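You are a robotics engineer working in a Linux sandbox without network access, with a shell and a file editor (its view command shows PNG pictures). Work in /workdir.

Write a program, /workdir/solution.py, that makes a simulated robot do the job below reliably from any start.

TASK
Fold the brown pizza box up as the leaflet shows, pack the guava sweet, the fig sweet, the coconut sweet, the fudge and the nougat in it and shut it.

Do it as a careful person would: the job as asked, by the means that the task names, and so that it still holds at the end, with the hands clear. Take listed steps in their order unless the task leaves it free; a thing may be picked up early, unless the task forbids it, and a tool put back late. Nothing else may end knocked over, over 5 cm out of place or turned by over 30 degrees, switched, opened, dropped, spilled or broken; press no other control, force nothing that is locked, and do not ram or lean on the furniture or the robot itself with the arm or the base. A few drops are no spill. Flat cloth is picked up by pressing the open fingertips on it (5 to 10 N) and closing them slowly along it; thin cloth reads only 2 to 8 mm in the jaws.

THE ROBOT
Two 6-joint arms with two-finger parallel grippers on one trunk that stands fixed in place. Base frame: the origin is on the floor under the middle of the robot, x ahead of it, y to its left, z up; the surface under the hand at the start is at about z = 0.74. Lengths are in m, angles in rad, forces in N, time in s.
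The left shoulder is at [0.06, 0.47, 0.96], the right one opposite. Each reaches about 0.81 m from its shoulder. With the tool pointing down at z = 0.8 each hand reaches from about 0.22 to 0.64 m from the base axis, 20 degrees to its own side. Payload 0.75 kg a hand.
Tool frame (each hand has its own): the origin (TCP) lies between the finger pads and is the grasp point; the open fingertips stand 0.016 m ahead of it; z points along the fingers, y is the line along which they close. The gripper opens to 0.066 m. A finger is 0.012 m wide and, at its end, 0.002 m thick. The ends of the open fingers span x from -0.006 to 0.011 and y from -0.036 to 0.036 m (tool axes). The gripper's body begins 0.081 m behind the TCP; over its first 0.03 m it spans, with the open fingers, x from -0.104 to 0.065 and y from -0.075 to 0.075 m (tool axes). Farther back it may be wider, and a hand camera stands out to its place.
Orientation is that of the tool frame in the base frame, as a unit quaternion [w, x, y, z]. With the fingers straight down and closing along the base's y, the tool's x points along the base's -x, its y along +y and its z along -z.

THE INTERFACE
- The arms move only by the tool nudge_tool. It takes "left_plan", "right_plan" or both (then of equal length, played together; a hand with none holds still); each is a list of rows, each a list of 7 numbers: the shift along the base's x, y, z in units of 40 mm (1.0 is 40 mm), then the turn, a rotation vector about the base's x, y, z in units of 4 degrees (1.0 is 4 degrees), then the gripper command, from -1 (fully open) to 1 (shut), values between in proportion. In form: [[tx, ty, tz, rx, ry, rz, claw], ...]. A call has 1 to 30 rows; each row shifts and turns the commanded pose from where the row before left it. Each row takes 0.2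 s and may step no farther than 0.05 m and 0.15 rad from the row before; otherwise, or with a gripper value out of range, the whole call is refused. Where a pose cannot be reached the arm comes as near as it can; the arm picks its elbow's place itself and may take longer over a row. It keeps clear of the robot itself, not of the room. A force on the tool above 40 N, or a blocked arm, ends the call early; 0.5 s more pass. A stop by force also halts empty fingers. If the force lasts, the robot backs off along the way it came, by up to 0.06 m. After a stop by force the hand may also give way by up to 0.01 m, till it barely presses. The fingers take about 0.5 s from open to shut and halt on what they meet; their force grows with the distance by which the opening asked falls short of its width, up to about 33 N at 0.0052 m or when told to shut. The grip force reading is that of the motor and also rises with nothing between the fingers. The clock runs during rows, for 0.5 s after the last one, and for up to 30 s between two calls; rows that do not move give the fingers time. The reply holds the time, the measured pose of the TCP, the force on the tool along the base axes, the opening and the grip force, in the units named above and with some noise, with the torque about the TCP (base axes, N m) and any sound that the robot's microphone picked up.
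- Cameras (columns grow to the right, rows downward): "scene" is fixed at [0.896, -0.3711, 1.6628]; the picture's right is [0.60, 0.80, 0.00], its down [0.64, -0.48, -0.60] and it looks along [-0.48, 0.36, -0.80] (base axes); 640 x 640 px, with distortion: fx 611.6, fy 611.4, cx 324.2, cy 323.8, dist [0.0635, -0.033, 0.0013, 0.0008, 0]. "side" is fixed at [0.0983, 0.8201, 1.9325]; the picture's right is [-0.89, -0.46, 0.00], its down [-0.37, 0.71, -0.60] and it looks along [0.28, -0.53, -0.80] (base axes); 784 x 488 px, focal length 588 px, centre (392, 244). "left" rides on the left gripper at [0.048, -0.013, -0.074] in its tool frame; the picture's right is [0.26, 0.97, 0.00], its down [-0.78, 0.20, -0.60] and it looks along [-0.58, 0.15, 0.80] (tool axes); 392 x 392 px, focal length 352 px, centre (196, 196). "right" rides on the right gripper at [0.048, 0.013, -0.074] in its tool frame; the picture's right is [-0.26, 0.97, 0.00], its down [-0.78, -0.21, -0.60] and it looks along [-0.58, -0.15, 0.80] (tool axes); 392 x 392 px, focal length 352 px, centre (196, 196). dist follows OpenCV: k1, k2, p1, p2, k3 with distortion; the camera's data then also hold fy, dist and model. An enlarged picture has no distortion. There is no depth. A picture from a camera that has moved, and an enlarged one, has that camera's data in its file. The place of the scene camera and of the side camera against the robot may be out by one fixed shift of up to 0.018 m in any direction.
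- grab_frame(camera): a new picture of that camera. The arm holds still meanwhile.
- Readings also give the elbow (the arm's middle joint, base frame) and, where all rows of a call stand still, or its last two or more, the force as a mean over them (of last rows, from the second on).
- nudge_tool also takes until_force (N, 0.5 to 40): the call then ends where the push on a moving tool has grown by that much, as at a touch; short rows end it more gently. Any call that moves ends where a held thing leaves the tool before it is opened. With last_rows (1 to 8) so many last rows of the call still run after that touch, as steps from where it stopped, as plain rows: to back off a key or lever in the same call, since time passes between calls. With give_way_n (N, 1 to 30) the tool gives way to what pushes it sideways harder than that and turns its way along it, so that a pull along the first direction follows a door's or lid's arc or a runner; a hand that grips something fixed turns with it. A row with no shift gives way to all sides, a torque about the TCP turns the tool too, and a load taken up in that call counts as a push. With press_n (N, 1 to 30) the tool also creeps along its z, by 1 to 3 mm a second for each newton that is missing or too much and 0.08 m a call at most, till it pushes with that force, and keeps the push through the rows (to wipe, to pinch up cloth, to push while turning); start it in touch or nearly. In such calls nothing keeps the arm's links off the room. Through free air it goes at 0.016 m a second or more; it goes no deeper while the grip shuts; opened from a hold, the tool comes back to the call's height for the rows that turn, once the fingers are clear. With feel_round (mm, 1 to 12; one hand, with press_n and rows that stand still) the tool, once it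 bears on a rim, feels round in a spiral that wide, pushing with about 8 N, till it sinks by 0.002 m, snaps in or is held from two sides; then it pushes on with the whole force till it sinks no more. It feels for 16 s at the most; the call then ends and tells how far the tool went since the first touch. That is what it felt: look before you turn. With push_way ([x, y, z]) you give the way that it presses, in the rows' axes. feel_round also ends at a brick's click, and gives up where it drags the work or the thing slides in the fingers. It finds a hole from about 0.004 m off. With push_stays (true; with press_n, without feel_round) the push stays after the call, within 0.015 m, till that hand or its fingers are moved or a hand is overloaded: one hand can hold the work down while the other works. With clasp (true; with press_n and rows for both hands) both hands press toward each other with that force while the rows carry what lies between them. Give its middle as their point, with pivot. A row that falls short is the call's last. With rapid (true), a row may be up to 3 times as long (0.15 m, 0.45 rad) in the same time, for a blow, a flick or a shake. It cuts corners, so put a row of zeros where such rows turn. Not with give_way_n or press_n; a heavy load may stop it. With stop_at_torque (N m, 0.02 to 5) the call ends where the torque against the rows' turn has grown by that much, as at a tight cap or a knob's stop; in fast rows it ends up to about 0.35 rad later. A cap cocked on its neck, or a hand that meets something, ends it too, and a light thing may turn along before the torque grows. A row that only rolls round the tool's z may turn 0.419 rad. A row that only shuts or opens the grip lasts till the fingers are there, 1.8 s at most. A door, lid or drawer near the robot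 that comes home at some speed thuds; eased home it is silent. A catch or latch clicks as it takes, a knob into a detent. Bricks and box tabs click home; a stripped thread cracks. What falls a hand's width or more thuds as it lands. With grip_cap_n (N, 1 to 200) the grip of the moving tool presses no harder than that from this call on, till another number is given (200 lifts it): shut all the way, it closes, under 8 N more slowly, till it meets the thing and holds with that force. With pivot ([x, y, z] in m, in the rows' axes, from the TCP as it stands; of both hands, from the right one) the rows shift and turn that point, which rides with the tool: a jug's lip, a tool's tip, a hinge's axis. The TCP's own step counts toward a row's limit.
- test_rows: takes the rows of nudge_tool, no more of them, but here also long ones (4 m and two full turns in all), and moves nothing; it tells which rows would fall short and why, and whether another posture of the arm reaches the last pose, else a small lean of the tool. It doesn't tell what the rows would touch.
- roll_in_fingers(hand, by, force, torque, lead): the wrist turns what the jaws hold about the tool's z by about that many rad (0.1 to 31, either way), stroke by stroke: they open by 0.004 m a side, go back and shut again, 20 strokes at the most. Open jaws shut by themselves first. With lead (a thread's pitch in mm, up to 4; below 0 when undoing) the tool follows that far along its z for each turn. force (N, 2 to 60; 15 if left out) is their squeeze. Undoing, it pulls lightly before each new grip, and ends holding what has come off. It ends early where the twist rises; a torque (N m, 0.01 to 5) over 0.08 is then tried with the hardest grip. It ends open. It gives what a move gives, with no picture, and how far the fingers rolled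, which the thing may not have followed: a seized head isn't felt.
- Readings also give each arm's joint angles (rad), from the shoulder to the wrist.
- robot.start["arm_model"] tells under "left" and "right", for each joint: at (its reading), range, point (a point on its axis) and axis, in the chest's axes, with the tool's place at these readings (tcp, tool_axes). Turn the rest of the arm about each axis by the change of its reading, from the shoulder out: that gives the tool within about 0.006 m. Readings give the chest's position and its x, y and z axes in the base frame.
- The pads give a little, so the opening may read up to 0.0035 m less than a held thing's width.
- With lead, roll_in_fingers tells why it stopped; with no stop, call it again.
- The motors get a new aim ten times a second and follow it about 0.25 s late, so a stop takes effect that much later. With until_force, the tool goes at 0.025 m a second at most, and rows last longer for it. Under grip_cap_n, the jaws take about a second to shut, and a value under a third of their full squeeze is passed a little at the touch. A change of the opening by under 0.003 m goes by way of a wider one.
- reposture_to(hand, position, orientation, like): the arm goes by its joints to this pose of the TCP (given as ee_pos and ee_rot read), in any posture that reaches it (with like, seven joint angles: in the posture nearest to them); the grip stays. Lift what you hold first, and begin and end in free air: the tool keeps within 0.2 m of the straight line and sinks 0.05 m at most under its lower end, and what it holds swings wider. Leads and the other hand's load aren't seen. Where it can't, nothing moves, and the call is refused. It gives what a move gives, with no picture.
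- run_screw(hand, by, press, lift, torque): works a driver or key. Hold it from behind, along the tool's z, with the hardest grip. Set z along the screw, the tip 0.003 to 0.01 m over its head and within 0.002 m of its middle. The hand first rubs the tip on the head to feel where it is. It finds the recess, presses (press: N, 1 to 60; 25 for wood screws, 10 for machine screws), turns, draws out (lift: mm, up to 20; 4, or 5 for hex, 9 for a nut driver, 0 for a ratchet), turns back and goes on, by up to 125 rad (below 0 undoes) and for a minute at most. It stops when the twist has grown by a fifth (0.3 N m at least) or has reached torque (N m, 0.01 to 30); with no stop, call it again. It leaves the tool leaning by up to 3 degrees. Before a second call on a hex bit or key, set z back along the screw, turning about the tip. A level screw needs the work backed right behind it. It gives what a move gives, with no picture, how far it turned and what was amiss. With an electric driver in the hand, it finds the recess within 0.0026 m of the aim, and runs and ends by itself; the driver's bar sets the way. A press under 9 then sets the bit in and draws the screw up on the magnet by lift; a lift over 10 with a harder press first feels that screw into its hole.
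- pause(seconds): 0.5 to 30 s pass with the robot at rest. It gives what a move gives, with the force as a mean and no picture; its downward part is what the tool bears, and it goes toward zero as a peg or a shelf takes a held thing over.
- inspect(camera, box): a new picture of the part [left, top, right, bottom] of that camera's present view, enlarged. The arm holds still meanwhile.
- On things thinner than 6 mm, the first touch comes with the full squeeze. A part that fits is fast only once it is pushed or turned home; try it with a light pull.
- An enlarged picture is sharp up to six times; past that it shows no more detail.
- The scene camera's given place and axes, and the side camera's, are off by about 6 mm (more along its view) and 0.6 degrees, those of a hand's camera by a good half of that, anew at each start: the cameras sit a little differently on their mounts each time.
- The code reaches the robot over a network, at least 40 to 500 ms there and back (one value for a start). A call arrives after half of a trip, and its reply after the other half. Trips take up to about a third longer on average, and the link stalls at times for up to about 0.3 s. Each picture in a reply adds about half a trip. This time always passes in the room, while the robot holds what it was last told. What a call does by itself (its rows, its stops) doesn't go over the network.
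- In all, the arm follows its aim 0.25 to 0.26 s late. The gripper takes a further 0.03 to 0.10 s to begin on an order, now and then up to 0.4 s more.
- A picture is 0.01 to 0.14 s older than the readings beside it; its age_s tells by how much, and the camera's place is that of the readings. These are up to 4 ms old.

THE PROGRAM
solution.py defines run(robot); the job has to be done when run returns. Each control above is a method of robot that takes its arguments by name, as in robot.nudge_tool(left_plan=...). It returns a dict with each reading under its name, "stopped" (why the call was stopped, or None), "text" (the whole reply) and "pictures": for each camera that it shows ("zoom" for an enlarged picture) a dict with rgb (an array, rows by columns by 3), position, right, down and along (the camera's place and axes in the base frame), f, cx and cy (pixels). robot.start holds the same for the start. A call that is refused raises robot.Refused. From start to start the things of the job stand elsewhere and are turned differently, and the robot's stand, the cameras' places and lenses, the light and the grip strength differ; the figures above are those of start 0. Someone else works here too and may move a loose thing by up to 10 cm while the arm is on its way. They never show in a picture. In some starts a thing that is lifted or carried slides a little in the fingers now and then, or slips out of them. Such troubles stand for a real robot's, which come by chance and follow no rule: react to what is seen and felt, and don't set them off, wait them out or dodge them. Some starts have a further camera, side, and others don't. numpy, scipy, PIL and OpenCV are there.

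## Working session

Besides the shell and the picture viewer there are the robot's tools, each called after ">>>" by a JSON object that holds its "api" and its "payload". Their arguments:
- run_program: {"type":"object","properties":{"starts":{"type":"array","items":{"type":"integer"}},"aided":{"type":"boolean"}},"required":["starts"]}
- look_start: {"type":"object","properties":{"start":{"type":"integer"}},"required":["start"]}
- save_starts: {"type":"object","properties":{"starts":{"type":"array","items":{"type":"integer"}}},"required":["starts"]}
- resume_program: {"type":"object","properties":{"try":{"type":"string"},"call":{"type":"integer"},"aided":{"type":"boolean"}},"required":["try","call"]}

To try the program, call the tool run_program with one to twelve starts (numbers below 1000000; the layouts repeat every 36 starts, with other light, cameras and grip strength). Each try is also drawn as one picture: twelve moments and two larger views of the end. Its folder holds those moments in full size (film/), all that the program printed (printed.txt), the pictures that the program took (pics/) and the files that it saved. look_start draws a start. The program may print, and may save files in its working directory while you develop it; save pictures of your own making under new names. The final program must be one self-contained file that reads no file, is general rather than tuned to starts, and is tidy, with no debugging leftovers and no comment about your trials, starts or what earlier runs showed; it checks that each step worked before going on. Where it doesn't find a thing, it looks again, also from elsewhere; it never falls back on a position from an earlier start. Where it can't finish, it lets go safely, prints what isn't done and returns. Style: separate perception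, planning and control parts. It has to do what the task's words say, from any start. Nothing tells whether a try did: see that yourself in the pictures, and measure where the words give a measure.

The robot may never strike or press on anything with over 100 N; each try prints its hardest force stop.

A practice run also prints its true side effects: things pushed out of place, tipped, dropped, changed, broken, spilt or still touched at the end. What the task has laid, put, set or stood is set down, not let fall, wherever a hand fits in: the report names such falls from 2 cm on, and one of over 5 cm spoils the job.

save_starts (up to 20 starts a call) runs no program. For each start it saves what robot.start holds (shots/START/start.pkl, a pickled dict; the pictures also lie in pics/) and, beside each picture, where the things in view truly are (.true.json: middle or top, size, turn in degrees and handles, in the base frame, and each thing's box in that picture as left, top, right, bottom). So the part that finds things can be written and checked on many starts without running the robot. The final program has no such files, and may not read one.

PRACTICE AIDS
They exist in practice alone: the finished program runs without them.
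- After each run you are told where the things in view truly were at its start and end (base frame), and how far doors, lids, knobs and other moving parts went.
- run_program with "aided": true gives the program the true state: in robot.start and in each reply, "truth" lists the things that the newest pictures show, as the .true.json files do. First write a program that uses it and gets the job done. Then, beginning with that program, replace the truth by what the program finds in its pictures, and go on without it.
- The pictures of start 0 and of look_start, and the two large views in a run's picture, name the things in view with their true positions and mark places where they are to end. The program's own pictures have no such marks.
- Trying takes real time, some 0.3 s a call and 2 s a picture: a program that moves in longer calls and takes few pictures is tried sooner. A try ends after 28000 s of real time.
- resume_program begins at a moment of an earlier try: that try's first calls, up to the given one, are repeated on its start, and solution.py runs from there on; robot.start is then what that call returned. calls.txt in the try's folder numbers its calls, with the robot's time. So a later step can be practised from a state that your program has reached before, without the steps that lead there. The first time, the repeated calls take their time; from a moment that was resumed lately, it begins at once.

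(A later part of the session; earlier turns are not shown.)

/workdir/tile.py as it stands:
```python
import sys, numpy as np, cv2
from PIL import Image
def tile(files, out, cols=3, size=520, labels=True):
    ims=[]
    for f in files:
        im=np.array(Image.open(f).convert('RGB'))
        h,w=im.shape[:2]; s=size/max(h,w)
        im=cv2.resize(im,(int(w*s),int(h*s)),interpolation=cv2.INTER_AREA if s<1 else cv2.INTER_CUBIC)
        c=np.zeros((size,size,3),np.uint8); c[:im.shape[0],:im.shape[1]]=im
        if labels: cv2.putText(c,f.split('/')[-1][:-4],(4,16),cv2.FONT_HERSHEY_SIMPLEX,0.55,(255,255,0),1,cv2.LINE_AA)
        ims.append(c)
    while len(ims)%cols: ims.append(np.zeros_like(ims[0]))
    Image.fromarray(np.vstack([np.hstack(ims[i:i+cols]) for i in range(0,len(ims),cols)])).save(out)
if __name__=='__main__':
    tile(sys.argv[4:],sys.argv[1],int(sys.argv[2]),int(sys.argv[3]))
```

View /workdir/v/a.png

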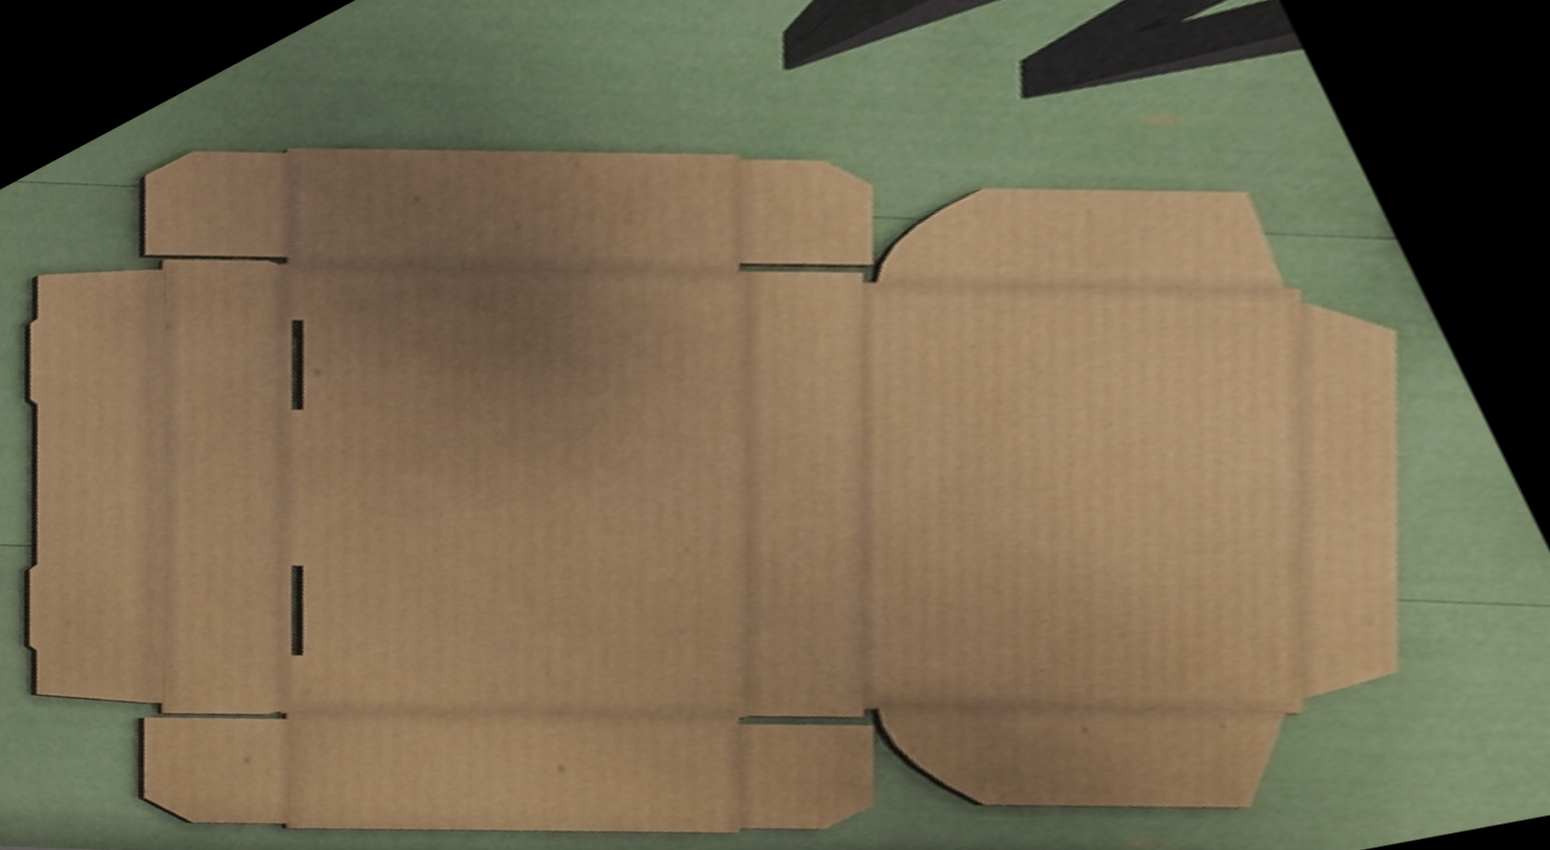

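View /workdir/v/b.png

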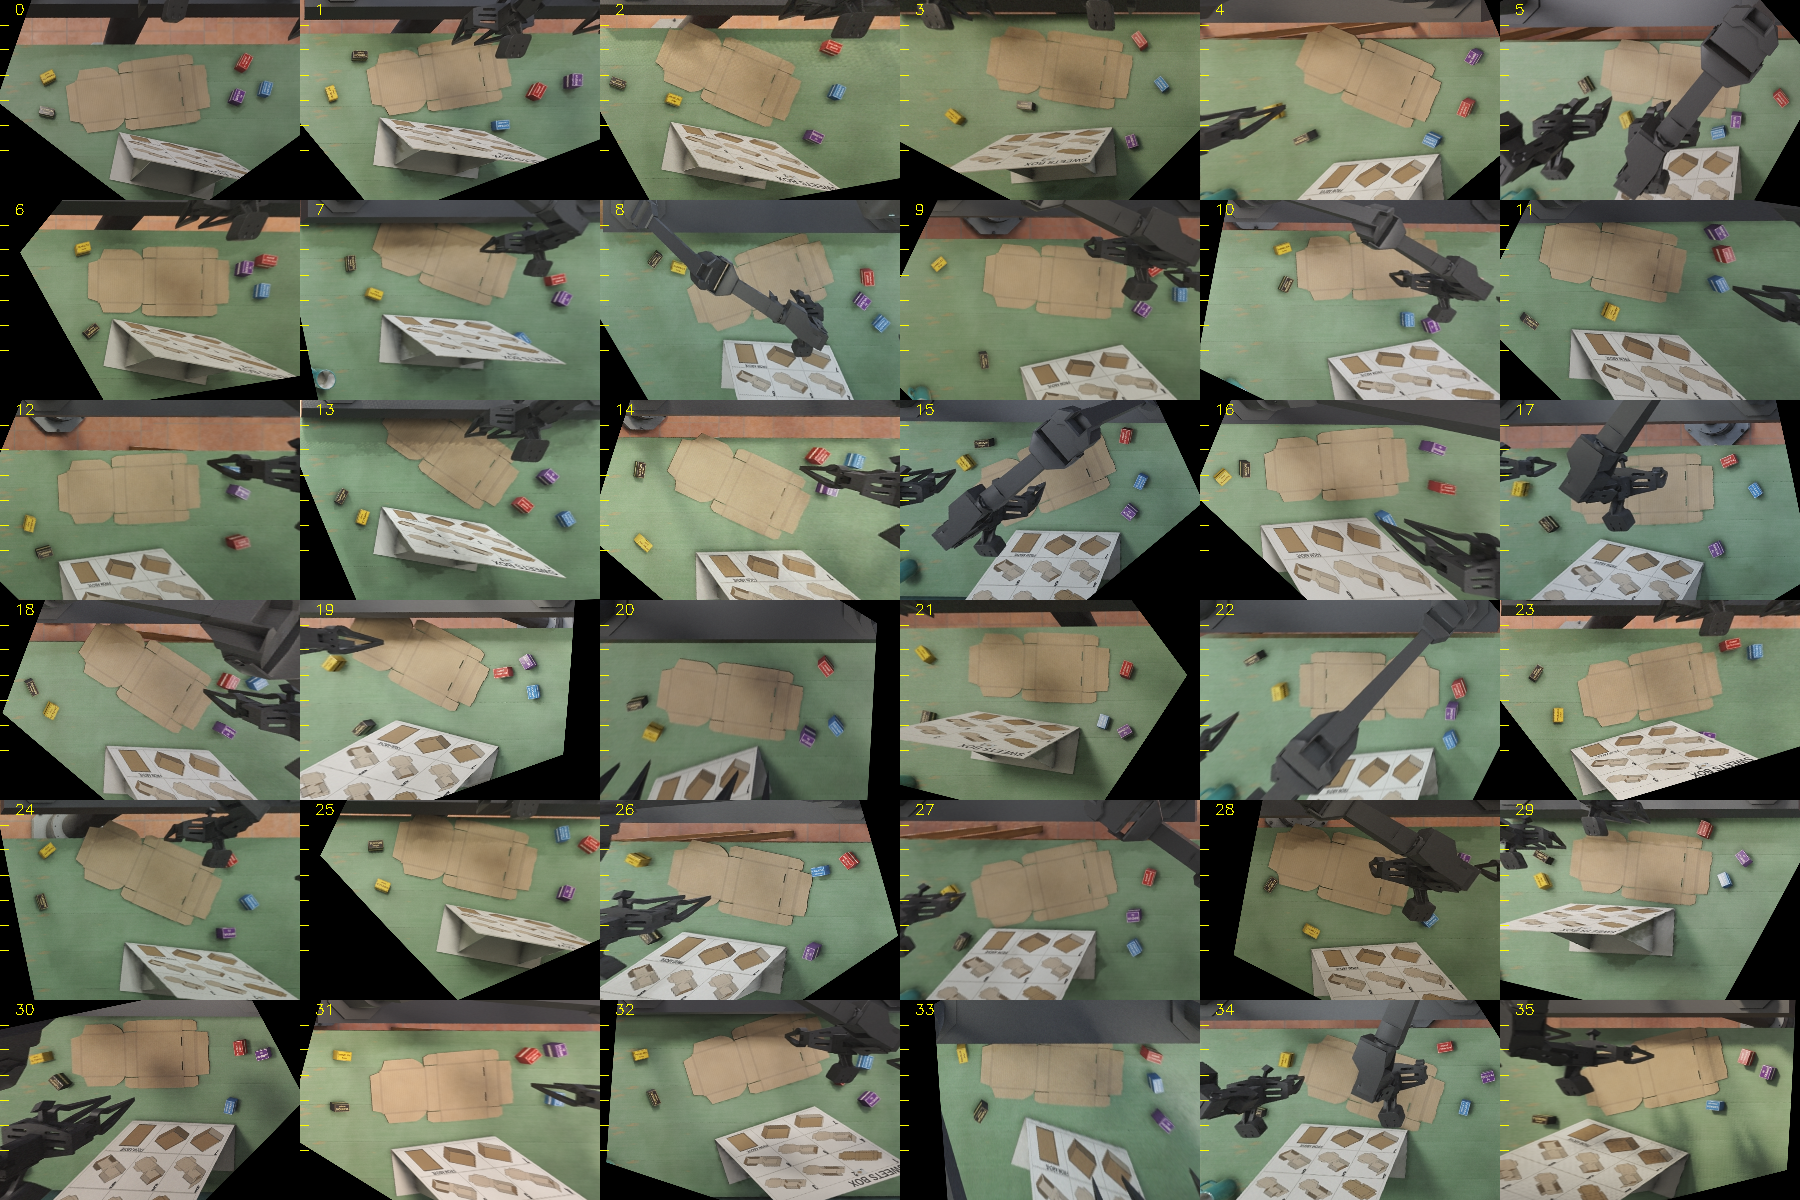

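```bash
cd /workdir; cat > solution.py <<'EOF'
import numpy as np, pickle
from scipy.spatial.transform import Rotation as Rot
def frame(z,y):
    z=np.array(z,float); z/=np.linalg.norm(z); y=np.array(y,float); y-=z*(y@z); y/=np.linalg.norm(y)
    return np.stack([np.cross(y,z),y,z],1)
def quat(R):
    q=Rot.from_matrix(R).as_quat(); return [q[3],q[0],q[1],q[2]]
def run(robot):
    rng=np.random.default_rng(1)
    log=[]
    for hand,s in (('left',1),('right',-1)):
        other='right' if hand=='left' else 'left'
        robot.reposture_to(hand=other,position=[0.33,-s*0.42,1.0],orientation=[0,0,1,0])
        p=np.array([0.33,s*0.15,0.92]); R=frame([0,0,-1],[0,1,0])
        r=robot.reposture_to(hand=hand,position=p.tolist(),orientation=quat(R))
        for k in range(22):
            p2=np.array([rng.uniform(0.26,0.40),s*rng.uniform(-0.02,0.2)-0.02,rng.uniform(0.83,0.93)])
            yaw=rng.uniform(-1.5,1.5)*0.8-s*0.8
            z=np.array([rng.uniform(-0.3,0.5),-s*rng.uniform(0.0,0.8),-1])
            R2=frame(z,[-np.sin(yaw),np.cos(yaw),0])
            steps=[(p2,R2)]
            for j in range(2):
                steps.append((steps[-1][0]+rng.normal(size=3)*0.008, Rot.from_rotvec(rng.normal(size=3)*0.03).as_matrix()@steps[-1][1]))
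            for j,(p2,R2) in enumerate(steps):
                w=Rot.from_matrix(R2@R.T).as_rotvec(); d=p2-p
                n=int(max(np.linalg.norm(d)/0.03,np.linalg.norm(w)/0.12))+1
                rows=[list(d/n/0.04)+list(np.degrees(w)/n/4)+[-1]]*n+[[0]*6+[-1]]*2
                r=robot.nudge_tool(**{hand+'_plan':[[float(v) for v in x] for x in rows]})
                p,R=p2,R2
                e={'hand':hand,'p':p,'R':R,'r':{a:b for a,b in r.items() if a!='truth'}}
                if r['stopped']: print(k,r['stopped'])
                if j==0:
                    g=robot.grab_frame(camera=hand); e['pic']=g['pictures'][hand]; e['truth']=g['truth']
                log.append(e)
    pickle.dump({'start':robot.start,'log':log},open('log.pkl','wb'))
EOF
```

```text
(no output)
```

>>> {"api": "run_program", "payload": {"starts": [30,21], "aided": true}}

```text
start 30: the program ran to its end; ended at 247 s after 180 calls; force stops 0; side effects: none; picture: runs/005_start30/film.png
truly, at the start (base frame, m): brown pizza box middle [0.34, 0.019, 0.741], turned -178.0 degrees; guava sweet middle [0.309, 0.355, 0.753], turned -172.0 degrees; brown pizza box inside top [0.34, 0.017, 0.743], turned -178.0 degrees; fig sweet middle [0.333, 0.448, 0.754], turned -75.0 degrees; coconut sweet middle [0.545, 0.314, 0.751], turned -12.0 degrees; fudge middle [0.355, -0.457, 0.752], turned -75.0 degrees; nougat middle [0.451, -0.381, 0.752], turned -135.0 degrees; brown pizza box inner wall middle [0.335, 0.194, 0.741], turned to 0.0 degrees (shut 90.0, open 0.0); brown pizza box wall top middle [0.336, 0.167, 0.741], turned to -0.0 degrees (shut 90.0, open 0.0); brown pizza box front wall middle [0.337, 0.14, 0.741], turned to -0.0 degrees (shut 90.0,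 open 0.0); brown pizza box left front ear middle [0.452, 0.144, 0.741], turned to -0.0 degrees (shut 90.0, open 0.0); brown pizza box back wall middle [0.343, -0.102, 0.741], turned to -0.0 degrees (shut 90.0, open 0.0); brown pizza box lid middle [0.346, -0.217, 0.741], turned to 0.0 degrees (shut 90.0, open 0.0); brown pizza box right back ear middle [0.228, -0.104, 0.741], turned to 0.0 degrees (shut 90.0, open 0.0); brown pizza box right lid wing middle [0.241, -0.223, 0.741], turned to 0.0 degrees (shut 90.0, open 0.0); brown pizza box right front ear middle [0.221, 0.138, 0.741], turned to -0.0 degrees (shut 90.0, open 0.0)
truly, at the end (base frame, m): brown pizza box middle [0.34, 0.019, 0.741], turned -178.0 degrees; guava sweet middle [0.309, 0.355, 0.753], turned -172.0 degrees; brown pizza box inside top [0.34, 0.017, 0.743], turned -178.0 degrees; fig sweet middle [0.333, 0.448, 0.754], turned -75.0 degrees; coconut sweet middle [0.545, 0.314, 0.751], turned -12.0 degrees; fudge middle [0.355, -0.457, 0.752], turned -75.0 degrees; nougat middle [0.451, -0.381, 0.752], turned -135.0 degrees; brown pizza box back wall middle [0.343, -0.102, 0.741], turned to -0.0 degrees (shut 90.0, open 0.0); brown pizza box lid middle [0.346, -0.217, 0.741], turned to 0.0 degrees (shut 90.0, open 0.0); brown pizza box left back ear middle [0.459, -0.098, 0.741], turned to 0.0 degrees (shut 90.0, open 0.0); brown pizza box left lid wing middle [0.452, -0.218, 0.741], turned to 0.0 degrees (shut 90.0, open 0.0); brown pizza box right back ear middle [0.228, -0.104, 0.741], turned to 0.0 degrees (shut 90.0, open 0.0); brown pizza box right lid wing middle [0.241, -0.223, 0.741], turned to 0.0 degrees (shut 90.0, open 0.0); brown pizza box left side middle [0.455, 0.022, 0.741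], turned to 0.0 degrees (shut 90.0, open 0.0); brown pizza box right side middle [0.224, 0.016, 0.741], turned to 0.0 degrees (shut 90.0, open 0.0); brown pizza box lid flap middle [0.349, -0.328, 0.741], turned to 0.0 degrees (shut 90.0, open 0.0)
truly, parts that move: brown pizza box inner wall turns from 90 (shut) to 0 (open) degrees: 0 at the start, 0 to 0 on the way, 0 at the end; brown pizza box wall top turns from 90 (shut) to 0 (open) degrees: -0 at the start, -0 to -0 on the way, -0 at the end; brown pizza box front wall turns from 90 (shut) to 0 (open) degrees: -0 at the start, -0 to -0 on the way, -0 at the end; brown pizza box left front ear turns from 90 (shut) to 0 (open) degrees: -0 at the start, -0 to -0 on the way, -0 at the end; brown pizza box back wall turns from 90 (shut) to 0 (open) degrees: -0 at the start, -0 to -0 on the way, -0 at the end; brown pizza box lid turns from 90 (shut) to 0 (open) degrees: 0 at the start, 0 to 0 on the way, 0 at the end; brown pizza box right back ear turns from 90 (shut) to 0 (open) degrees: 0 at the start, 0 to 0 on the way, 0 at the end; brown pizza box right lid wing turns from 90 (shut) to 0 (open) degrees: 0 at the start, 0 to 0 on the way, 0 at the end

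start 21: the program ran to its end; ended at 223 s after 180 calls; force stops 0; side effects: none; picture: runs/005_start21/film.png
truly, at the start (base frame, m): brown pizza box middle [0.378, 0.045, 0.741], turned 177.0 degrees; guava sweet middle [0.395, 0.319, 0.753], turned 160.0 degrees; brown pizza box inside top [0.378, 0.043, 0.743], turned 177.0 degrees; fig sweet middle [0.641, 0.31, 0.754], turned 119.0 degrees; coconut sweet middle [0.6, 0.223, 0.751], turned 162.0 degrees; fudge middle [0.325, -0.486, 0.752], turned -142.0 degrees; nougat middle [0.581, -0.479, 0.752], turned 166.0 degrees; brown pizza box lid middle [0.366, -0.191, 0.741], turned to 0.0 degrees (shut 90.0, open 0.0); brown pizza box left lid wing middle [0.471, -0.2, 0.741], turned to 0.0 degrees (shut 90.0, open 0.0); brown pizza box back wall middle [0.372, -0.076, 0.741], turned to -0.0 degrees (shut 90.0, open 0.0); brown pizza box right lid wing middle [0.26, -0.189, 0.741], turned to 0.0 degrees (shut 90.0, open 0.0); brown pizza box lid flap middle [0.36, -0.302, 0.741], turned to 0.0 degrees (shut 90.0, open 0.0); brown pizza box left back ear middle [0.487, -0.081, 0.741], turned to 0.0 degrees (shut 90.0, open 0.0); brown pizza box right front ear middle [0.268, 0.173, 0.741], turned to -0.0 degrees (shut 90.0, open 0.0); brown pizza box right back ear middle [0.256, -0.07, 0.741], turned to 0.0 degrees (shut 90.0, open 0.0); brown pizza box front wall middle [0.384, 0.165, 0.741], turned to -0.0 degrees (shut 90.0, open 0.0)
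truly, at the end (base frame, m): brown pizza box middle [0.378, 0.045, 0.741], turned 177.0 degrees; guava sweet middle [0.395, 0.319, 0.753], turned 160.0 degrees; brown pizza box inside top [0.378, 0.043, 0.743], turned 177.0 degrees; fig sweet middle [0.641, 0.31, 0.754], turned 119.0 degrees; coconut sweet middle [0.6, 0.223, 0.751], turned 162.0 degrees; fudge middle [0.325, -0.486, 0.752], turned -142.0 degrees; nougat middle [0.581, -0.479, 0.752], turned 166.0 degrees; brown pizza box back wall middle [0.372, -0.076, 0.741], turned to -0.0 degrees (shut 90.0, open 0.0); brown pizza box lid middle [0.366, -0.191, 0.741], turned to 0.0 degrees (shut 90.0, open 0.0); brown pizza box right lid wing middle [0.26, -0.189, 0.741], turned to 0.0 degrees (shut 90.0, open 0.0); brown pizza box right back ear middle [0.256, -0.07, 0.741], turned to 0.0 degrees (shut 90.0, open 0.0); brown pizza box left lid wing middle [0.471, -0.2, 0.741], turned to 0.0 degrees (shut 90.0, open 0.0); brown pizza box left back ear middle [0.487, -0.081, 0.741], turned to 0.0 degrees (shut 90.0, open 0.0); brown pizza box lid flap middle [0.36, -0.302, 0.741], turned to 0.0 degrees (shut 90.0, open 0.0); brown pizza box right side middle [0.262, 0.05, 0.741], turned to 0.0 degrees (shut 90.0, open 0.0); brown pizza box left side middle [0.493, 0.039, 0.741], turned to 0.0 degrees (shut 90.0, open 0.0)
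truly, parts that move: brown pizza box lid turns from 90 (shut) to 0 (open) degrees: 0 at the start, 0 to 0 on the way, 0 at the end; brown pizza box left lid wing turns from 90 (shut) to 0 (open) degrees: 0 at the start, 0 to 0 on the way, 0 at the end; brown pizza box back wall turns from 90 (shut) to 0 (open) degrees: -0 at the start, -0 to -0 on the way, -0 at the end; brown pizza box right lid wing turns from 90 (shut) to 0 (open) degrees: 0 at the start, 0 to 0 on the way, 0 at the end; brown pizza box lid flap turns from 90 (shut) to 0 (open) degrees: 0 at the start, 0 to 0 on the way, 0 at the end; brown pizza box left back ear turns from 90 (shut) to 0 (open) degrees: 0 at the start, 0 to 0 on the way, 0 at the end; brown pizza box right front ear turns from 90 (shut) to 0 (open) degrees: -0 at the start, -0 to -0 on the way, -0 at the end; brown pizza box right back ear turns from 90 (shut) to 0 (open) degrees: 0 at the start, 0 to 0 on the way, 0 at the end
```

```bash
cd /workdir; ls runs runs/*/ | tail -30
```

```text
film.png
pics
printed.txt
solution.py

runs/004_start30/:
calls.txt
film
film.png
pics
printed.txt
solution.py

runs/005_start21/:
calls.txt
film
film.png
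log.pkl
pics
printed.txt
solution.py

runs/005_start30/:
calls.txt
film
film.png
log.pkl
pics
printed.txt
solution.py
```

```bash
cd /workdir; cat > kin.py <<'EOF'
import numpy as np
from scipy.spatial.transform import Rotation as Rot
J6=[0,1,3,4,5,6]
class Kin:
    def __init__(s,m):
        s.at=np.array(m['at'])[J6]; s.pt=np.array(m['point'])[J6]+[0,0,0.96]; s.ax=np.array(m['axis'])[J6]
        s.ax/=np.linalg.norm(s.ax,axis=1)[:,None]
        s.tcp=np.array(m['tcp'])+[0,0,0.96]; s.R=Rot.from_matrix(np.array(m['tool_axes']).T).as_matrix()
    def fk(s,q,jac=False):
        R=np.eye(3);t=np.zeros(3);A=[];P=[]
        for i in range(6):
            A.append(R@s.ax[i]);P.append(R@s.pt[i]+t)
            Ri=Rot.from_rotvec(s.ax[i]*(q[i]-s.at[i])).as_matrix()
            t=t+R@(s.pt[i]-Ri@s.pt[i]);R=R@Ri
        p=R@s.tcp+t
        if jac:
            return p,R@s.R,np.array([np.r_[np.cross(a,p-b),a] for a,b in zip(A,P)]).T,np.array(P),np.array(A)
        return p,R@s.R
    def ik(s,p,R,q):
        q=q.copy()
        for _ in range(30):
            p0,R0,J,_,_=s.fk(q,True)
            e=np.r_[p-p0,Rot.from_matrix(R@R0.T).as_rotvec()]
            q+=np.linalg.solve(J.T@J+1e-7*np.eye(6),J.T@e)
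        return q
def Rq(q): return Rot.from_quat([q[1],q[2],q[3],q[0]]).as_matrix()
EOF
python3 -c "
from kin import *
import pickle
np.set_printoptions(precision=1,suppress=True,linewidth=200)
for run in ('005_start30','005_start21'):
  D=pickle.load(open(f'runs/{run}/log.pkl','rb'))
  for hand in ('left','right'):
    K=Kin(D['start']['arm_model'][hand]); prev=None;rows=[]
    for e in D['log']:
        if e['hand']!=hand: continue
        r=e['r'];q=np.array(r[hand+'_joint angles'])[J6]; p,R,J,P,A=K.fk(q,True)
        qm=K.ik(np.array(r[hand+'_ee_pos']),Rq(r[hand+'_ee_rot']),q)
        qc=K.ik(e['p'],e['R'],q)
        if prev is not None:
            rows.append(np.r_[(qc-prev)*1000,(qm-qc)*1000,(p-r[hand+'_ee_pos'])*1000,(r[hand+'_ee_pos']-e['p'])*1000, np.linalg.norm(P[4,:2]-P[0,:2]), np.linalg.norm(P[4,:2]-P[2,:2])])
        prev=qc
    rows=np.array(rows)
    print(run,hand,'fk err',rows[:,12:15].std(0),'pos err',rows[:,15:18].mean(0),rows[:,15:18].std(0))
    for j in range(6):
        big=np.abs(rows[:,j])>40
        X=np.c_[np.ones(big.sum()),np.sign(rows[big,j])]
        c=np.linalg.lstsq(X,rows[big,6+j],rcond=None)[0]
        print('  joint',j,c,'res',np.std(rows[big,6+j]-X@c).round(1))
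    if run=='005_start30' and hand=='left': print(rows[:24,:12])
"
```

```text
005_start30 left fk err [0.4 0.3 0.4] pos err [ -2.2   6.6 -10.7] [1.5 2.6 6.6]
  joint 0 [-3.4  0.5] res 6.1
  joint 1 [ 16.6 -16.6] res 5.7
  joint 2 [ 4.2 -6.4] res 5.2
  joint 3 [  90.3 -123.1] res 661.8
  joint 4 [20.  -5.1] res 13.3
  joint 5 [ -60.7 -114.8] res 631.6
[[    2.6   -22.8    21.5   -14.8    -0.6    30.1    -0.2    27.2    -3.3     2.8     3.8    -6.6]
 [   19.3     4.3     5.4   -21.1    -3.8    24.6    -3.     22.5     2.2     2.6     1.2    -1.8]
 [  271.5    27.5  -161.    287.3  -261.8 -1647.8    -0.2     1.     13.8   -21.4     2.     22.5]
 [   64.2     5.8     2.5   -16.1   -44.6    72.6    -2.1     0.6     9.5    -6.7     3.6    -1.4]
 [  -14.6    61.1  -116.6  -161.9    92.4   170.6     3.9     1.     18.5     6.4    -8.4   -13.8]
 [  -39.2    36.1   177.   -718.8  -230.   1335.8     4.      2.      2.3    -6.2     1.5     6.5]
 [    7.8    16.6   -27.5    21.1    12.6   -27.7    -2.9     0.5    13.4     6.      1.8    -9.5]
 [  -37.8   -16.1    20.4   194.4   -18.7  -215.3     4.8    15.5    -0.6   -12.8     6.3    14.1]
 [  -16.1  -334.9    86.1    80.7   580.9   574.4     0.2    33.4     1.3     3.2    -6.9   -12.2]
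 [  -20.6    -1.5    37.7    48.7   -54.9   -65.8     2.9    34.2    -4.5    -4.6     9.2     7.9]
 [  -30.7    28.3    11.6    47.2    -4.3   -67.4     1.6     4.6     2.      2.      3.     -0.2]
 [   60.8   232.1    95.4 -4493.4  -774.6  3920.7    -1.3   -13.5    -1.1  4600.7    19.7 -4584. ]
 [   14.5   -11.7     3.5  4644.1   -36.1 -4688.1   -10.8    -0.5    -2.5  -129.4    46.3   168.9]
 [  -26.6    13.1    -1.3  -706.1    -4.9   703.2     2.4    -8.7    -0.1   657.3    50.4  -611.9]
 [  123.7   214.9  -574.2   386.1   953.8 -1105.5    -1.2     2.     13.5   -11.4    18.     54.6]
 [   12.4    18.2    12.    -32.2   -30.2    55.9     1.2     4.     -0.3   -14.5    34.1    50.9]
 [    7.2   -33.5    22.9   -31.6     8.1   -21.4     0.6    37.8    -3.4   -10.9    23.3    57.2]
 [    4.4   -89.1   253.1   -26.3  -637.    101.7     1.6    35.4    -3.7   -42.5    42.9    80.6]
 [   18.7    13.8     2.7  -198.1    -8.1   206.4    -3.     21.7    -0.      4.6    32.9    34.1]
 [  -44.7    91.6  -108.3   338.9    58.   -360.1     4.4    -1.2     9.8   -31.5    24.1    70.9]
 [  -63.   -178.4   179.8   789.7   -28.9  -703.9     2.5    30.6     2.4   -94.     12.1   130.4]
 [   -6.8    -4.8    30.1   181.6    -6.8  -210.3     5.6    29.3    -1.6  -144.4    14.5   183. ]
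 [   21.5    40.3   -55.1  -207.6     5.9   212.     -1.1    -7.1    15.2  -112.2     8.1   150.3]
 [ -263.9   110.8  -411.2   -70.4   608.8   514.4    -0.3     1.4     8.8   -30.9    22.8    53.8]]
005_start30 right fk err [0.3 0.2 0.3] pos err [-2.4 -2.5 -9.6] [1.7 1.7 5. ]
  joint 0 [-0.3 -2.9] res 1.7
  joint 1 [ 18.6 -14.2] res 4.7
  joint 2 [ 6.5 -8.6] res 3.1
  joint 3 [ 1.9 -2.7] res 6.4
  joint 4 [-1.4 -3.4] res 3.5
  joint 5 [-5.8 -4. ] res 8.0
005_start21 left fk err [0.3 0.3 0.4] pos err [ -3.3   5.2 -10.5] [2.1 2.4 6.4]
  joint 0 [ 4.5 -0.4] res 7.4
  joint 1 [ 17.5 -18.2] res 7.3
  joint 2 [ 3.7 -8.1] res 7.7
  joint 3 [  73.4 -123.2] res 654.8
  joint 4 [20.2 -3.4] res 16.8
  joint 5 [ -34.8 -113.7] res 626.9
005_start21 right fk err [0.3 0.3 0.3] pos err [-2.3 -2.5 -9.7] [1.9 1.8 5.4]
  joint 0 [-1.3 -2.6] res 2.8
  joint 1 [ 18.4 -14.3] res 5.6
  joint 2 [ 5.9 -7.3] res 5.9
  joint 3 [ 1.5 -1.7] res 10.1
  joint 4 [-2.  -4.4] res 4.7
  joint 5 [-4.9 -3.9] res 12.2
```

```bash
cd /workdir; python3 tile.py v/a.png 6 280 $(ls runs/005_start30/pics/*_left.png | head -13 | tail -12) $(ls runs/005_start30/pics/*_right.png | head -13 | tail -12)
```

```text
(no output)
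```

View /workdir/v/a.png

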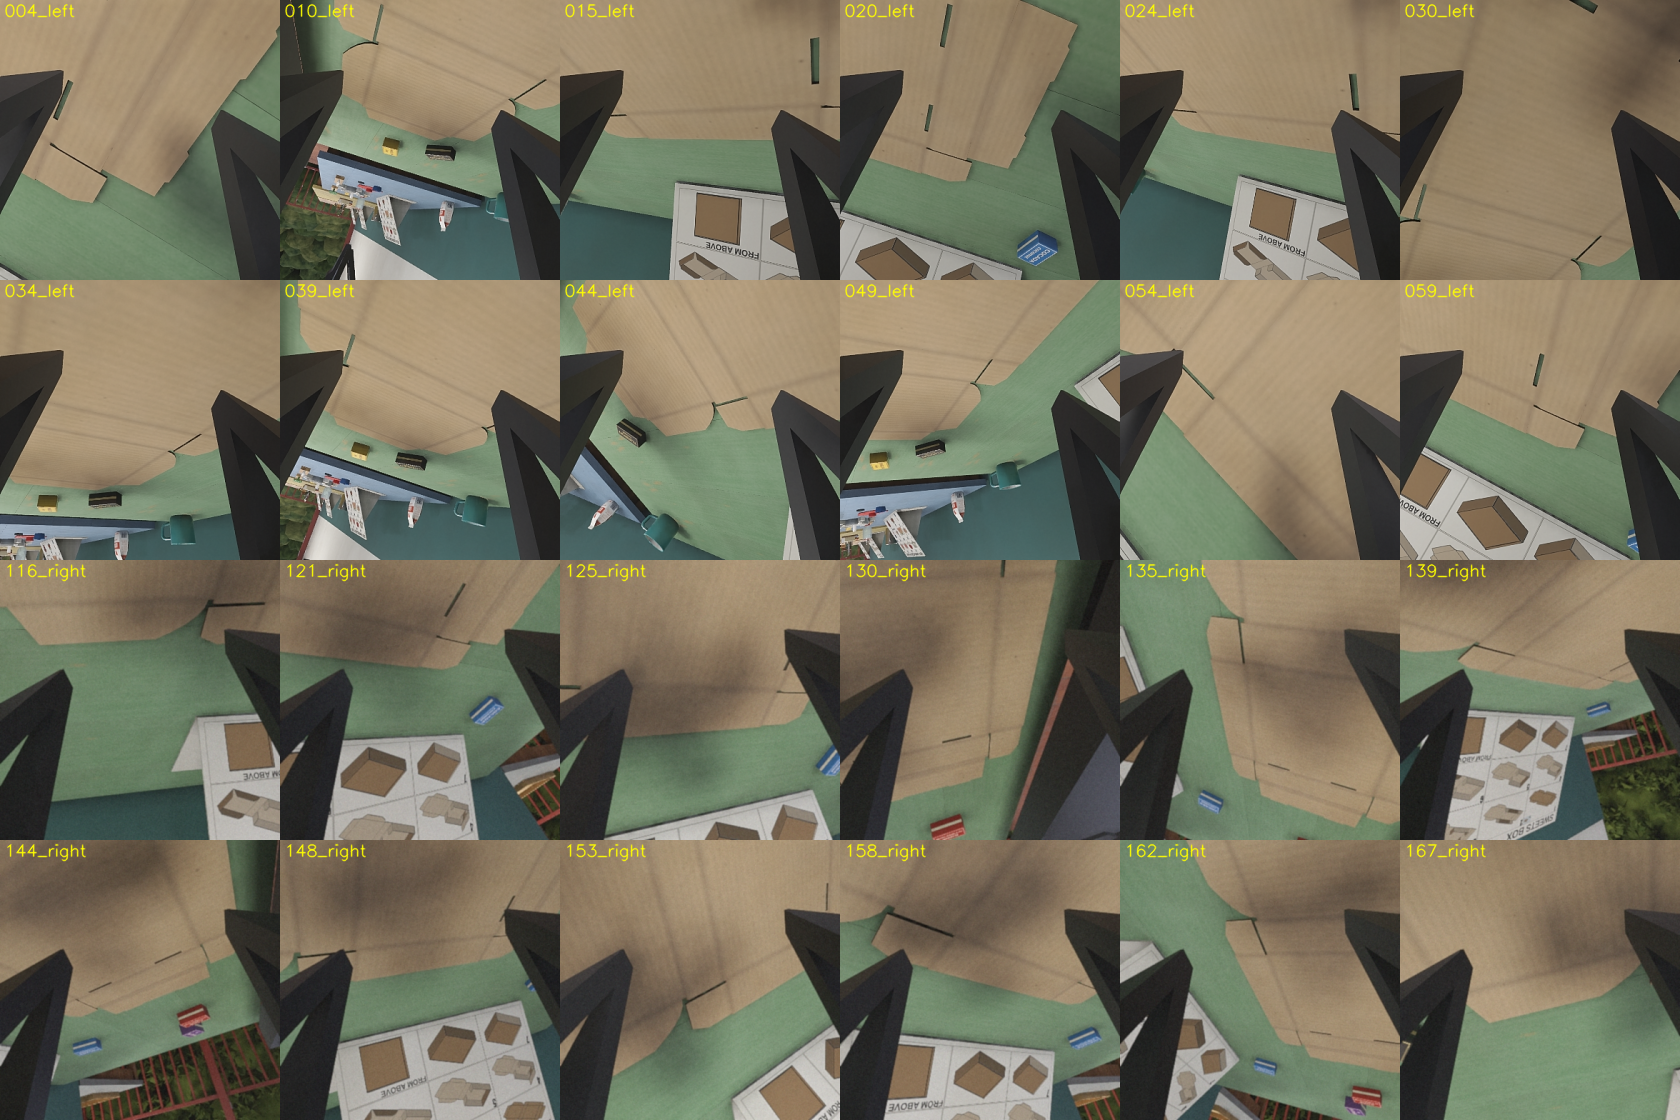

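```bash
cd /workdir; cat > flatfit.py <<'EOF'
import numpy as np, cv2
from scipy.spatial.transform import Rotation as Rot
from scipy.optimize import least_squares
from scipy import ndimage as ndi
HALF=[(0,-196.5),(32,-196.5),(34,-199.5),(67,-199.5),(69,-196.5),(86.5,-196.5),(89.5,-144.5),(93,-144.5),(93,-98),(91.5,-96.5),(91.5,-93),(94.6,-93),(94.6,-151.5),(128,-151.5),(138,-131.5),(138,-93),(139.5,-93),(139.5,93),(138,93),(138,128),(128,147),(94.6,147),(94.6,93),(91.5,93),(91.5,144.5),(88,144.5),(88,149),(96,150.5),(104,156),(112,165),(120,177),(127,192),(127,304),(88,320),(88,327.5),(81,327.5),(70,367),(0,367)]
def outline():
    h=np.array(HALF,float); return np.r_[h,(h*[-1,1])[::-1][1:-1]]/1000
RES=0.00025; X0,Y0=-0.3,-0.35
def sdf():
    m=np.zeros((int(0.85/RES),int(0.6/RES)),np.uint8)
    f=lambda P:np.round((np.array(P)-[X0,Y0])/RES*16).astype(np.int32)
    cv2.fillPoly(m,[f(outline())],1,shift=4)
    for s in (1,-1): cv2.fillPoly(m,[f(np.array([(32*s,-91.7),(69*s,-91.7),(69*s,-87.3),(32*s,-87.3)])/1000)],0,shift=4)
    return (cv2.distanceTransform(1-m,cv2.DIST_L2,5)-cv2.distanceTransform(m,cv2.DIST_L2,5))*RES
SDF=sdf()
def look(P): return ndi.map_coordinates(SDF,[(P[:,1]-Y0)/RES,(P[:,0]-X0)/RES],order=1,mode='nearest')
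def boundary(rgb):
    im=cv2.GaussianBlur(rgb.astype(np.float32),(0,0),0.8); s=im.sum(2)+20
    f=(im[...,0]-im[...,1])/s
    card=(f>0.035)&(f<0.12)&(im[...,1]>im[...,2])&(s>150); green=(f<-0.04)&(s>130)&(im[...,1]>im[...,2]*1.1)
    k=np.ones((7,7),np.uint8)
    ok=(cv2.dilate(card.astype(np.uint8),k)>0)&(cv2.dilate(green.astype(np.uint8),k)>0)
    g=im[...,0]-im[...,1]
    mid=(np.median(g[card])+np.median(g[green]))/2 if card.any() and green.any() else 0
    g=g-mid; pts=[]
    for ax in (0,1):
        a=g[:-1,:-1]; b=g[1:,:-1] if ax==0 else g[:-1,1:]
        v,u=np.nonzero((a*b<0)&ok[:-1,:-1]); t=a[v,u]/(a[v,u]-b[v,u])
        pts.append(np.c_[u+t*(ax==1),v+t*(ax==0)]+0.5)
    return np.vstack(pts)
def rays(p,uv):
    x=(uv[:,0]-p['cx'])/p['f']; y=(uv[:,1]-p['cy'])/p.get('fy',p['f'])
    if 'dist' in p:
        K=np.array([[p['f'],0,p['cx']],[0,p['fy'],p['cy']],[0,0,1]])
        x,y=cv2.undistortPoints(uv[:,None],K,np.array(p['dist']))[:,0].T
    return np.c_[x,y,np.ones_like(x)]
def cam(p): return np.array(p['position']),Rot.from_matrix(np.stack([p['right'],p['down'],p['along']],1)).as_matrix()
def toplane(c,R,d,box,z=0.743):
    D=d@R.T; t=(z-c[2])/np.minimum(D[:,2],-1e-3); W=c+D*t[:,None]; a=box[2]
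    Q=(W[:,:2]-box[:2])@np.array([[np.cos(a),-np.sin(a)],[np.sin(a),np.cos(a)]])
    return Q,t
def fit(p,box):
    uv=boundary(p['rgb']); d=rays(p,uv); c,R=cam(p)
    Q,t=toplane(c,R,d,box); keep=np.abs(look(Q))<0.05; d=d[keep][::2]
    if len(d)<80: return None
    x=np.zeros(6)
    def res(x,sc):
        Q,t=toplane(c+x[:3],Rot.from_rotvec(x[3:]).as_matrix()@R,d,box)
        return np.r_[look(Q)/t*350/sc, x[:3]/0.03, x[3:]/0.1]
    for sc in (20,8,3,1):
        o=least_squares(res,x,args=(sc,),loss='cauchy',x_scale=[.01]*3+[.05]*3); x=o.x
    r=res(x,1)[:-6]; cov=np.linalg.inv(o.jac.T@o.jac)
    return x,np.mean(np.abs(r)<1.5),len(d),np.sqrt(np.diag(cov)),d[np.abs(r)<3]
EOF
cat > an1.py <<'EOF'
from flatfit import *; from kin import *; import pickle
np.set_printoptions(precision=1,suppress=True,linewidth=200)
out=[]
for run,box in (('005_start30',np.array([0.34,0.019,np.radians(-178.4)])),('005_start21',np.array([0.378,0.045,np.radians(177.1)]))):
  D=pickle.load(open(f'runs/{run}/log.pkl','rb'))
  for e in D['log']:
    if 'pic' not in e: continue
    o=fit(e['pic'],box)
    if o is None: continue
    x,inl,n,sd,d=o; h=e['hand']; r=e['r']; c,R=cam(e['pic']); p=np.array(r[h+'_ee_pos']); Rt=Rq(r[h+'_ee_rot'])
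    dR=Rot.from_rotvec(x[3:]).as_matrix(); dp=c+x[:3]+dR@(p-c)-p
    out.append((run,box,e,d,inl))
    if inl>0.7 and sd[:3].max()<0.002 and run.endswith('30'): print(h,f'{inl:.2f}',n,'dTCP',dp*1000,'rot',np.degrees(x[3:]),'rot tool',np.degrees(Rt.T@x[3:]),'q',np.array(r[h+'_joint angles'])[J6])
pickle.dump(out,open('an1.pkl','wb'))
EOF
python3 an1.py
```

```text
left 0.90 450 dTCP [-3.4  3.9  1.9] rot [ 2.1  2.3 -3.6] rot tool [-3.1  2.5  2.6] q [0.7 0.3 2.  0.4 0.7 0.7]
left 0.95 195 dTCP [-4.5 11.5 -4.3] rot [ 2.3  1.3 -3.6] rot tool [2.7 2.8 2.2] q [ 1.   0.3  1.9  0.7  0.5 -0.9]
left 0.97 182 dTCP [ 3.7 12.6 -9.6] rot [ 4.2 -0.  -1.8] rot tool [-2.4  2.6  2.9] q [ 1.   0.4  1.9 -0.2  0.3  0.7]
left 0.91 468 dTCP [ 0.1  8.6 -0.1] rot [ 3.5  1.7 -2.6] rot tool [-3.6  1.9  2.4] q [1.  0.1 2.  0.1 0.8 1. ]
left 0.91 172 dTCP [ 0.2 13.   1.6] rot [ 4.4  1.1 -1.2] rot tool [-0.   4.5  1.3] q [ 1.1  0.5  1.6 -0.   0.9 -0.2]
left 0.98 130 dTCP [-2.9 10.6 -2.8] rot [ 2.1  2.  -3.9] rot tool [3.1 2.9 2.3] q [ 1.   0.4  1.9  0.7  0.3 -0.9]
left 0.99 245 dTCP [-0.9 11.2 -1.3] rot [ 1.2  1.9 -4.5] rot tool [1.7 4.1 2.3] q [ 0.8  0.5  1.5  0.7  0.9 -0.4]
left 0.93 287 dTCP [-1.6  7.1 -3.6] rot [ 2.8  2.  -3.3] rot tool [-2.3  3.1  2.8] q [0.9 0.1 2.1 0.2 0.4 0.7]
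left 0.99 278 dTCP [ 6.2 17.8 -1.7] rot [ 3.7  1.7 -2.1] rot tool [1.8 3.4 2.3] q [ 1.1  0.6  1.1 -0.1  1.3 -0.5]
left 1.00 204 dTCP [ 3.3 14.   5.9] rot [ 1.7  4.3 -3.3] rot tool [4.5 1.3 3.1] q [ 0.7  0.5  1.7  0.   0.9 -1. ]
left 0.92 276 dTCP [ 5.1 10.4 -1.9] rot [ 3.6  2.1 -2. ] rot tool [-3.7  1.4  2.4] q [ 0.9  0.6  1.4 -0.1  0.9  1.2]
left 0.94 191 dTCP [-3.   9.3 -1.4] rot [ 1.3  2.  -4.1] rot tool [3.7 2.  2.3] q [ 0.8  0.3  2.   0.8  0.6 -1.2]
left 0.94 319 dTCP [-4.6  5.4 -0.8] rot [ 2.4  2.  -3.3] rot tool [1.2 3.7 2.2] q [ 0.7  0.5  1.8  0.5  0.7 -0.6]
left 0.98 312 dTCP [-2.9  4.5 -0.5] rot [ 1.   2.6 -3.8] rot tool [2.3 3.4 2.4] q [ 0.6  0.3  2.   0.6  0.7 -0.7]
right 0.96 249 dTCP [-1.5 -3.3  4. ] rot [1.4 0.3 2.3] rot tool [-1.9  0.  -1.9] q [ 0.7  0.2  2.  -0.1  0.7  0.4]
right 0.90 309 dTCP [ 1.4 -6.  -0.2] rot [ 0.9 -1.2  1.2] rot tool [-0.4 -0.9 -1.6] q [ 0.8  0.5  1.5  0.4  0.8 -0.1]
right 0.89 360 dTCP [-1.3  1.4 -3.3] rot [ 1.8 -1.3  0.9] rot tool [ 1.5 -1.  -1.6] q [ 0.9  0.6  1.5  0.3  1.3 -1.1]
right 0.97 407 dTCP [-2.5  3.5  3.2] rot [-0.3 -0.8  1.6] rot tool [ 0.8 -0.2 -1.7] q [ 0.9  0.1  2.  -0.4  0.8 -0.6]
right 0.93 201 dTCP [ 4.8 -0.2  0.2] rot [ 0.  -0.5  0.8] rot tool [-0.1 -0.1 -0.9] q [0.9 0.2 2.  0.4 0.5 0. ]
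right 0.90 304 dTCP [1.3 0.6 0.5] rot [-0.1 -1.4  0.9] rot tool [ 0.8 -0.6 -1.3] q [ 0.8  0.4  1.9  0.3  0.6 -0.4]
right 0.97 358 dTCP [-2.4  3.8  3.5] rot [-0.4 -1.1  1.1] rot tool [ 0.8 -0.1 -1.3] q [ 0.8  0.   2.2 -0.2  0.5 -0.6]
right 0.99 292 dTCP [-0.3  1.3  1.6] rot [ 0.6 -1.4  1.3] rot tool [ 1.3 -0.2 -1.6] q [ 1.   0.2  1.9  0.1  0.8 -1. ]
right 0.87 271 dTCP [ 3.9 -8.9 -0.6] rot [ 0.1 -1.8  0.6] rot tool [ 1.  -0.6 -1.5] q [ 0.8  0.2  2.1  0.8  0.5 -1.1]
right 0.90 326 dTCP [-1.   0.7  4.6] rot [-0.1 -1.7  1. ] rot tool [ 1.5  0.2 -1.3] q [ 0.7  0.3  2.   0.2  0.7 -1.1]
right 0.95 423 dTCP [0.6 2.6 1.6] rot [ 0.  -1.2  1.2] rot tool [ 0.9 -0.4 -1.3] q [ 0.8  0.3  2.  -0.2  0.4 -0.6]
right 0.95 387 dTCP [1.8 0.4 2.3] rot [ 0.  -2.2  0.7] rot tool [ 1.6  0.3 -1.6] q [ 0.4  0.3  1.9  0.6  0.9 -1.6]
right 0.86 342 dTCP [ 2.6 -1.9  2.4] rot [-0.4 -2.3  0.1] rot tool [ 1.6  1.  -1.4] q [ 0.4  0.4  2.   0.9  0.8 -2.1]
right 0.84 385 dTCP [-2.5 -4.5  3.4] rot [ 0.7 -1.6  0.6] rot tool [ 1.7 -0.2 -0.9] q [ 0.8  0.5  1.6  0.1  0.9 -1.2]
```

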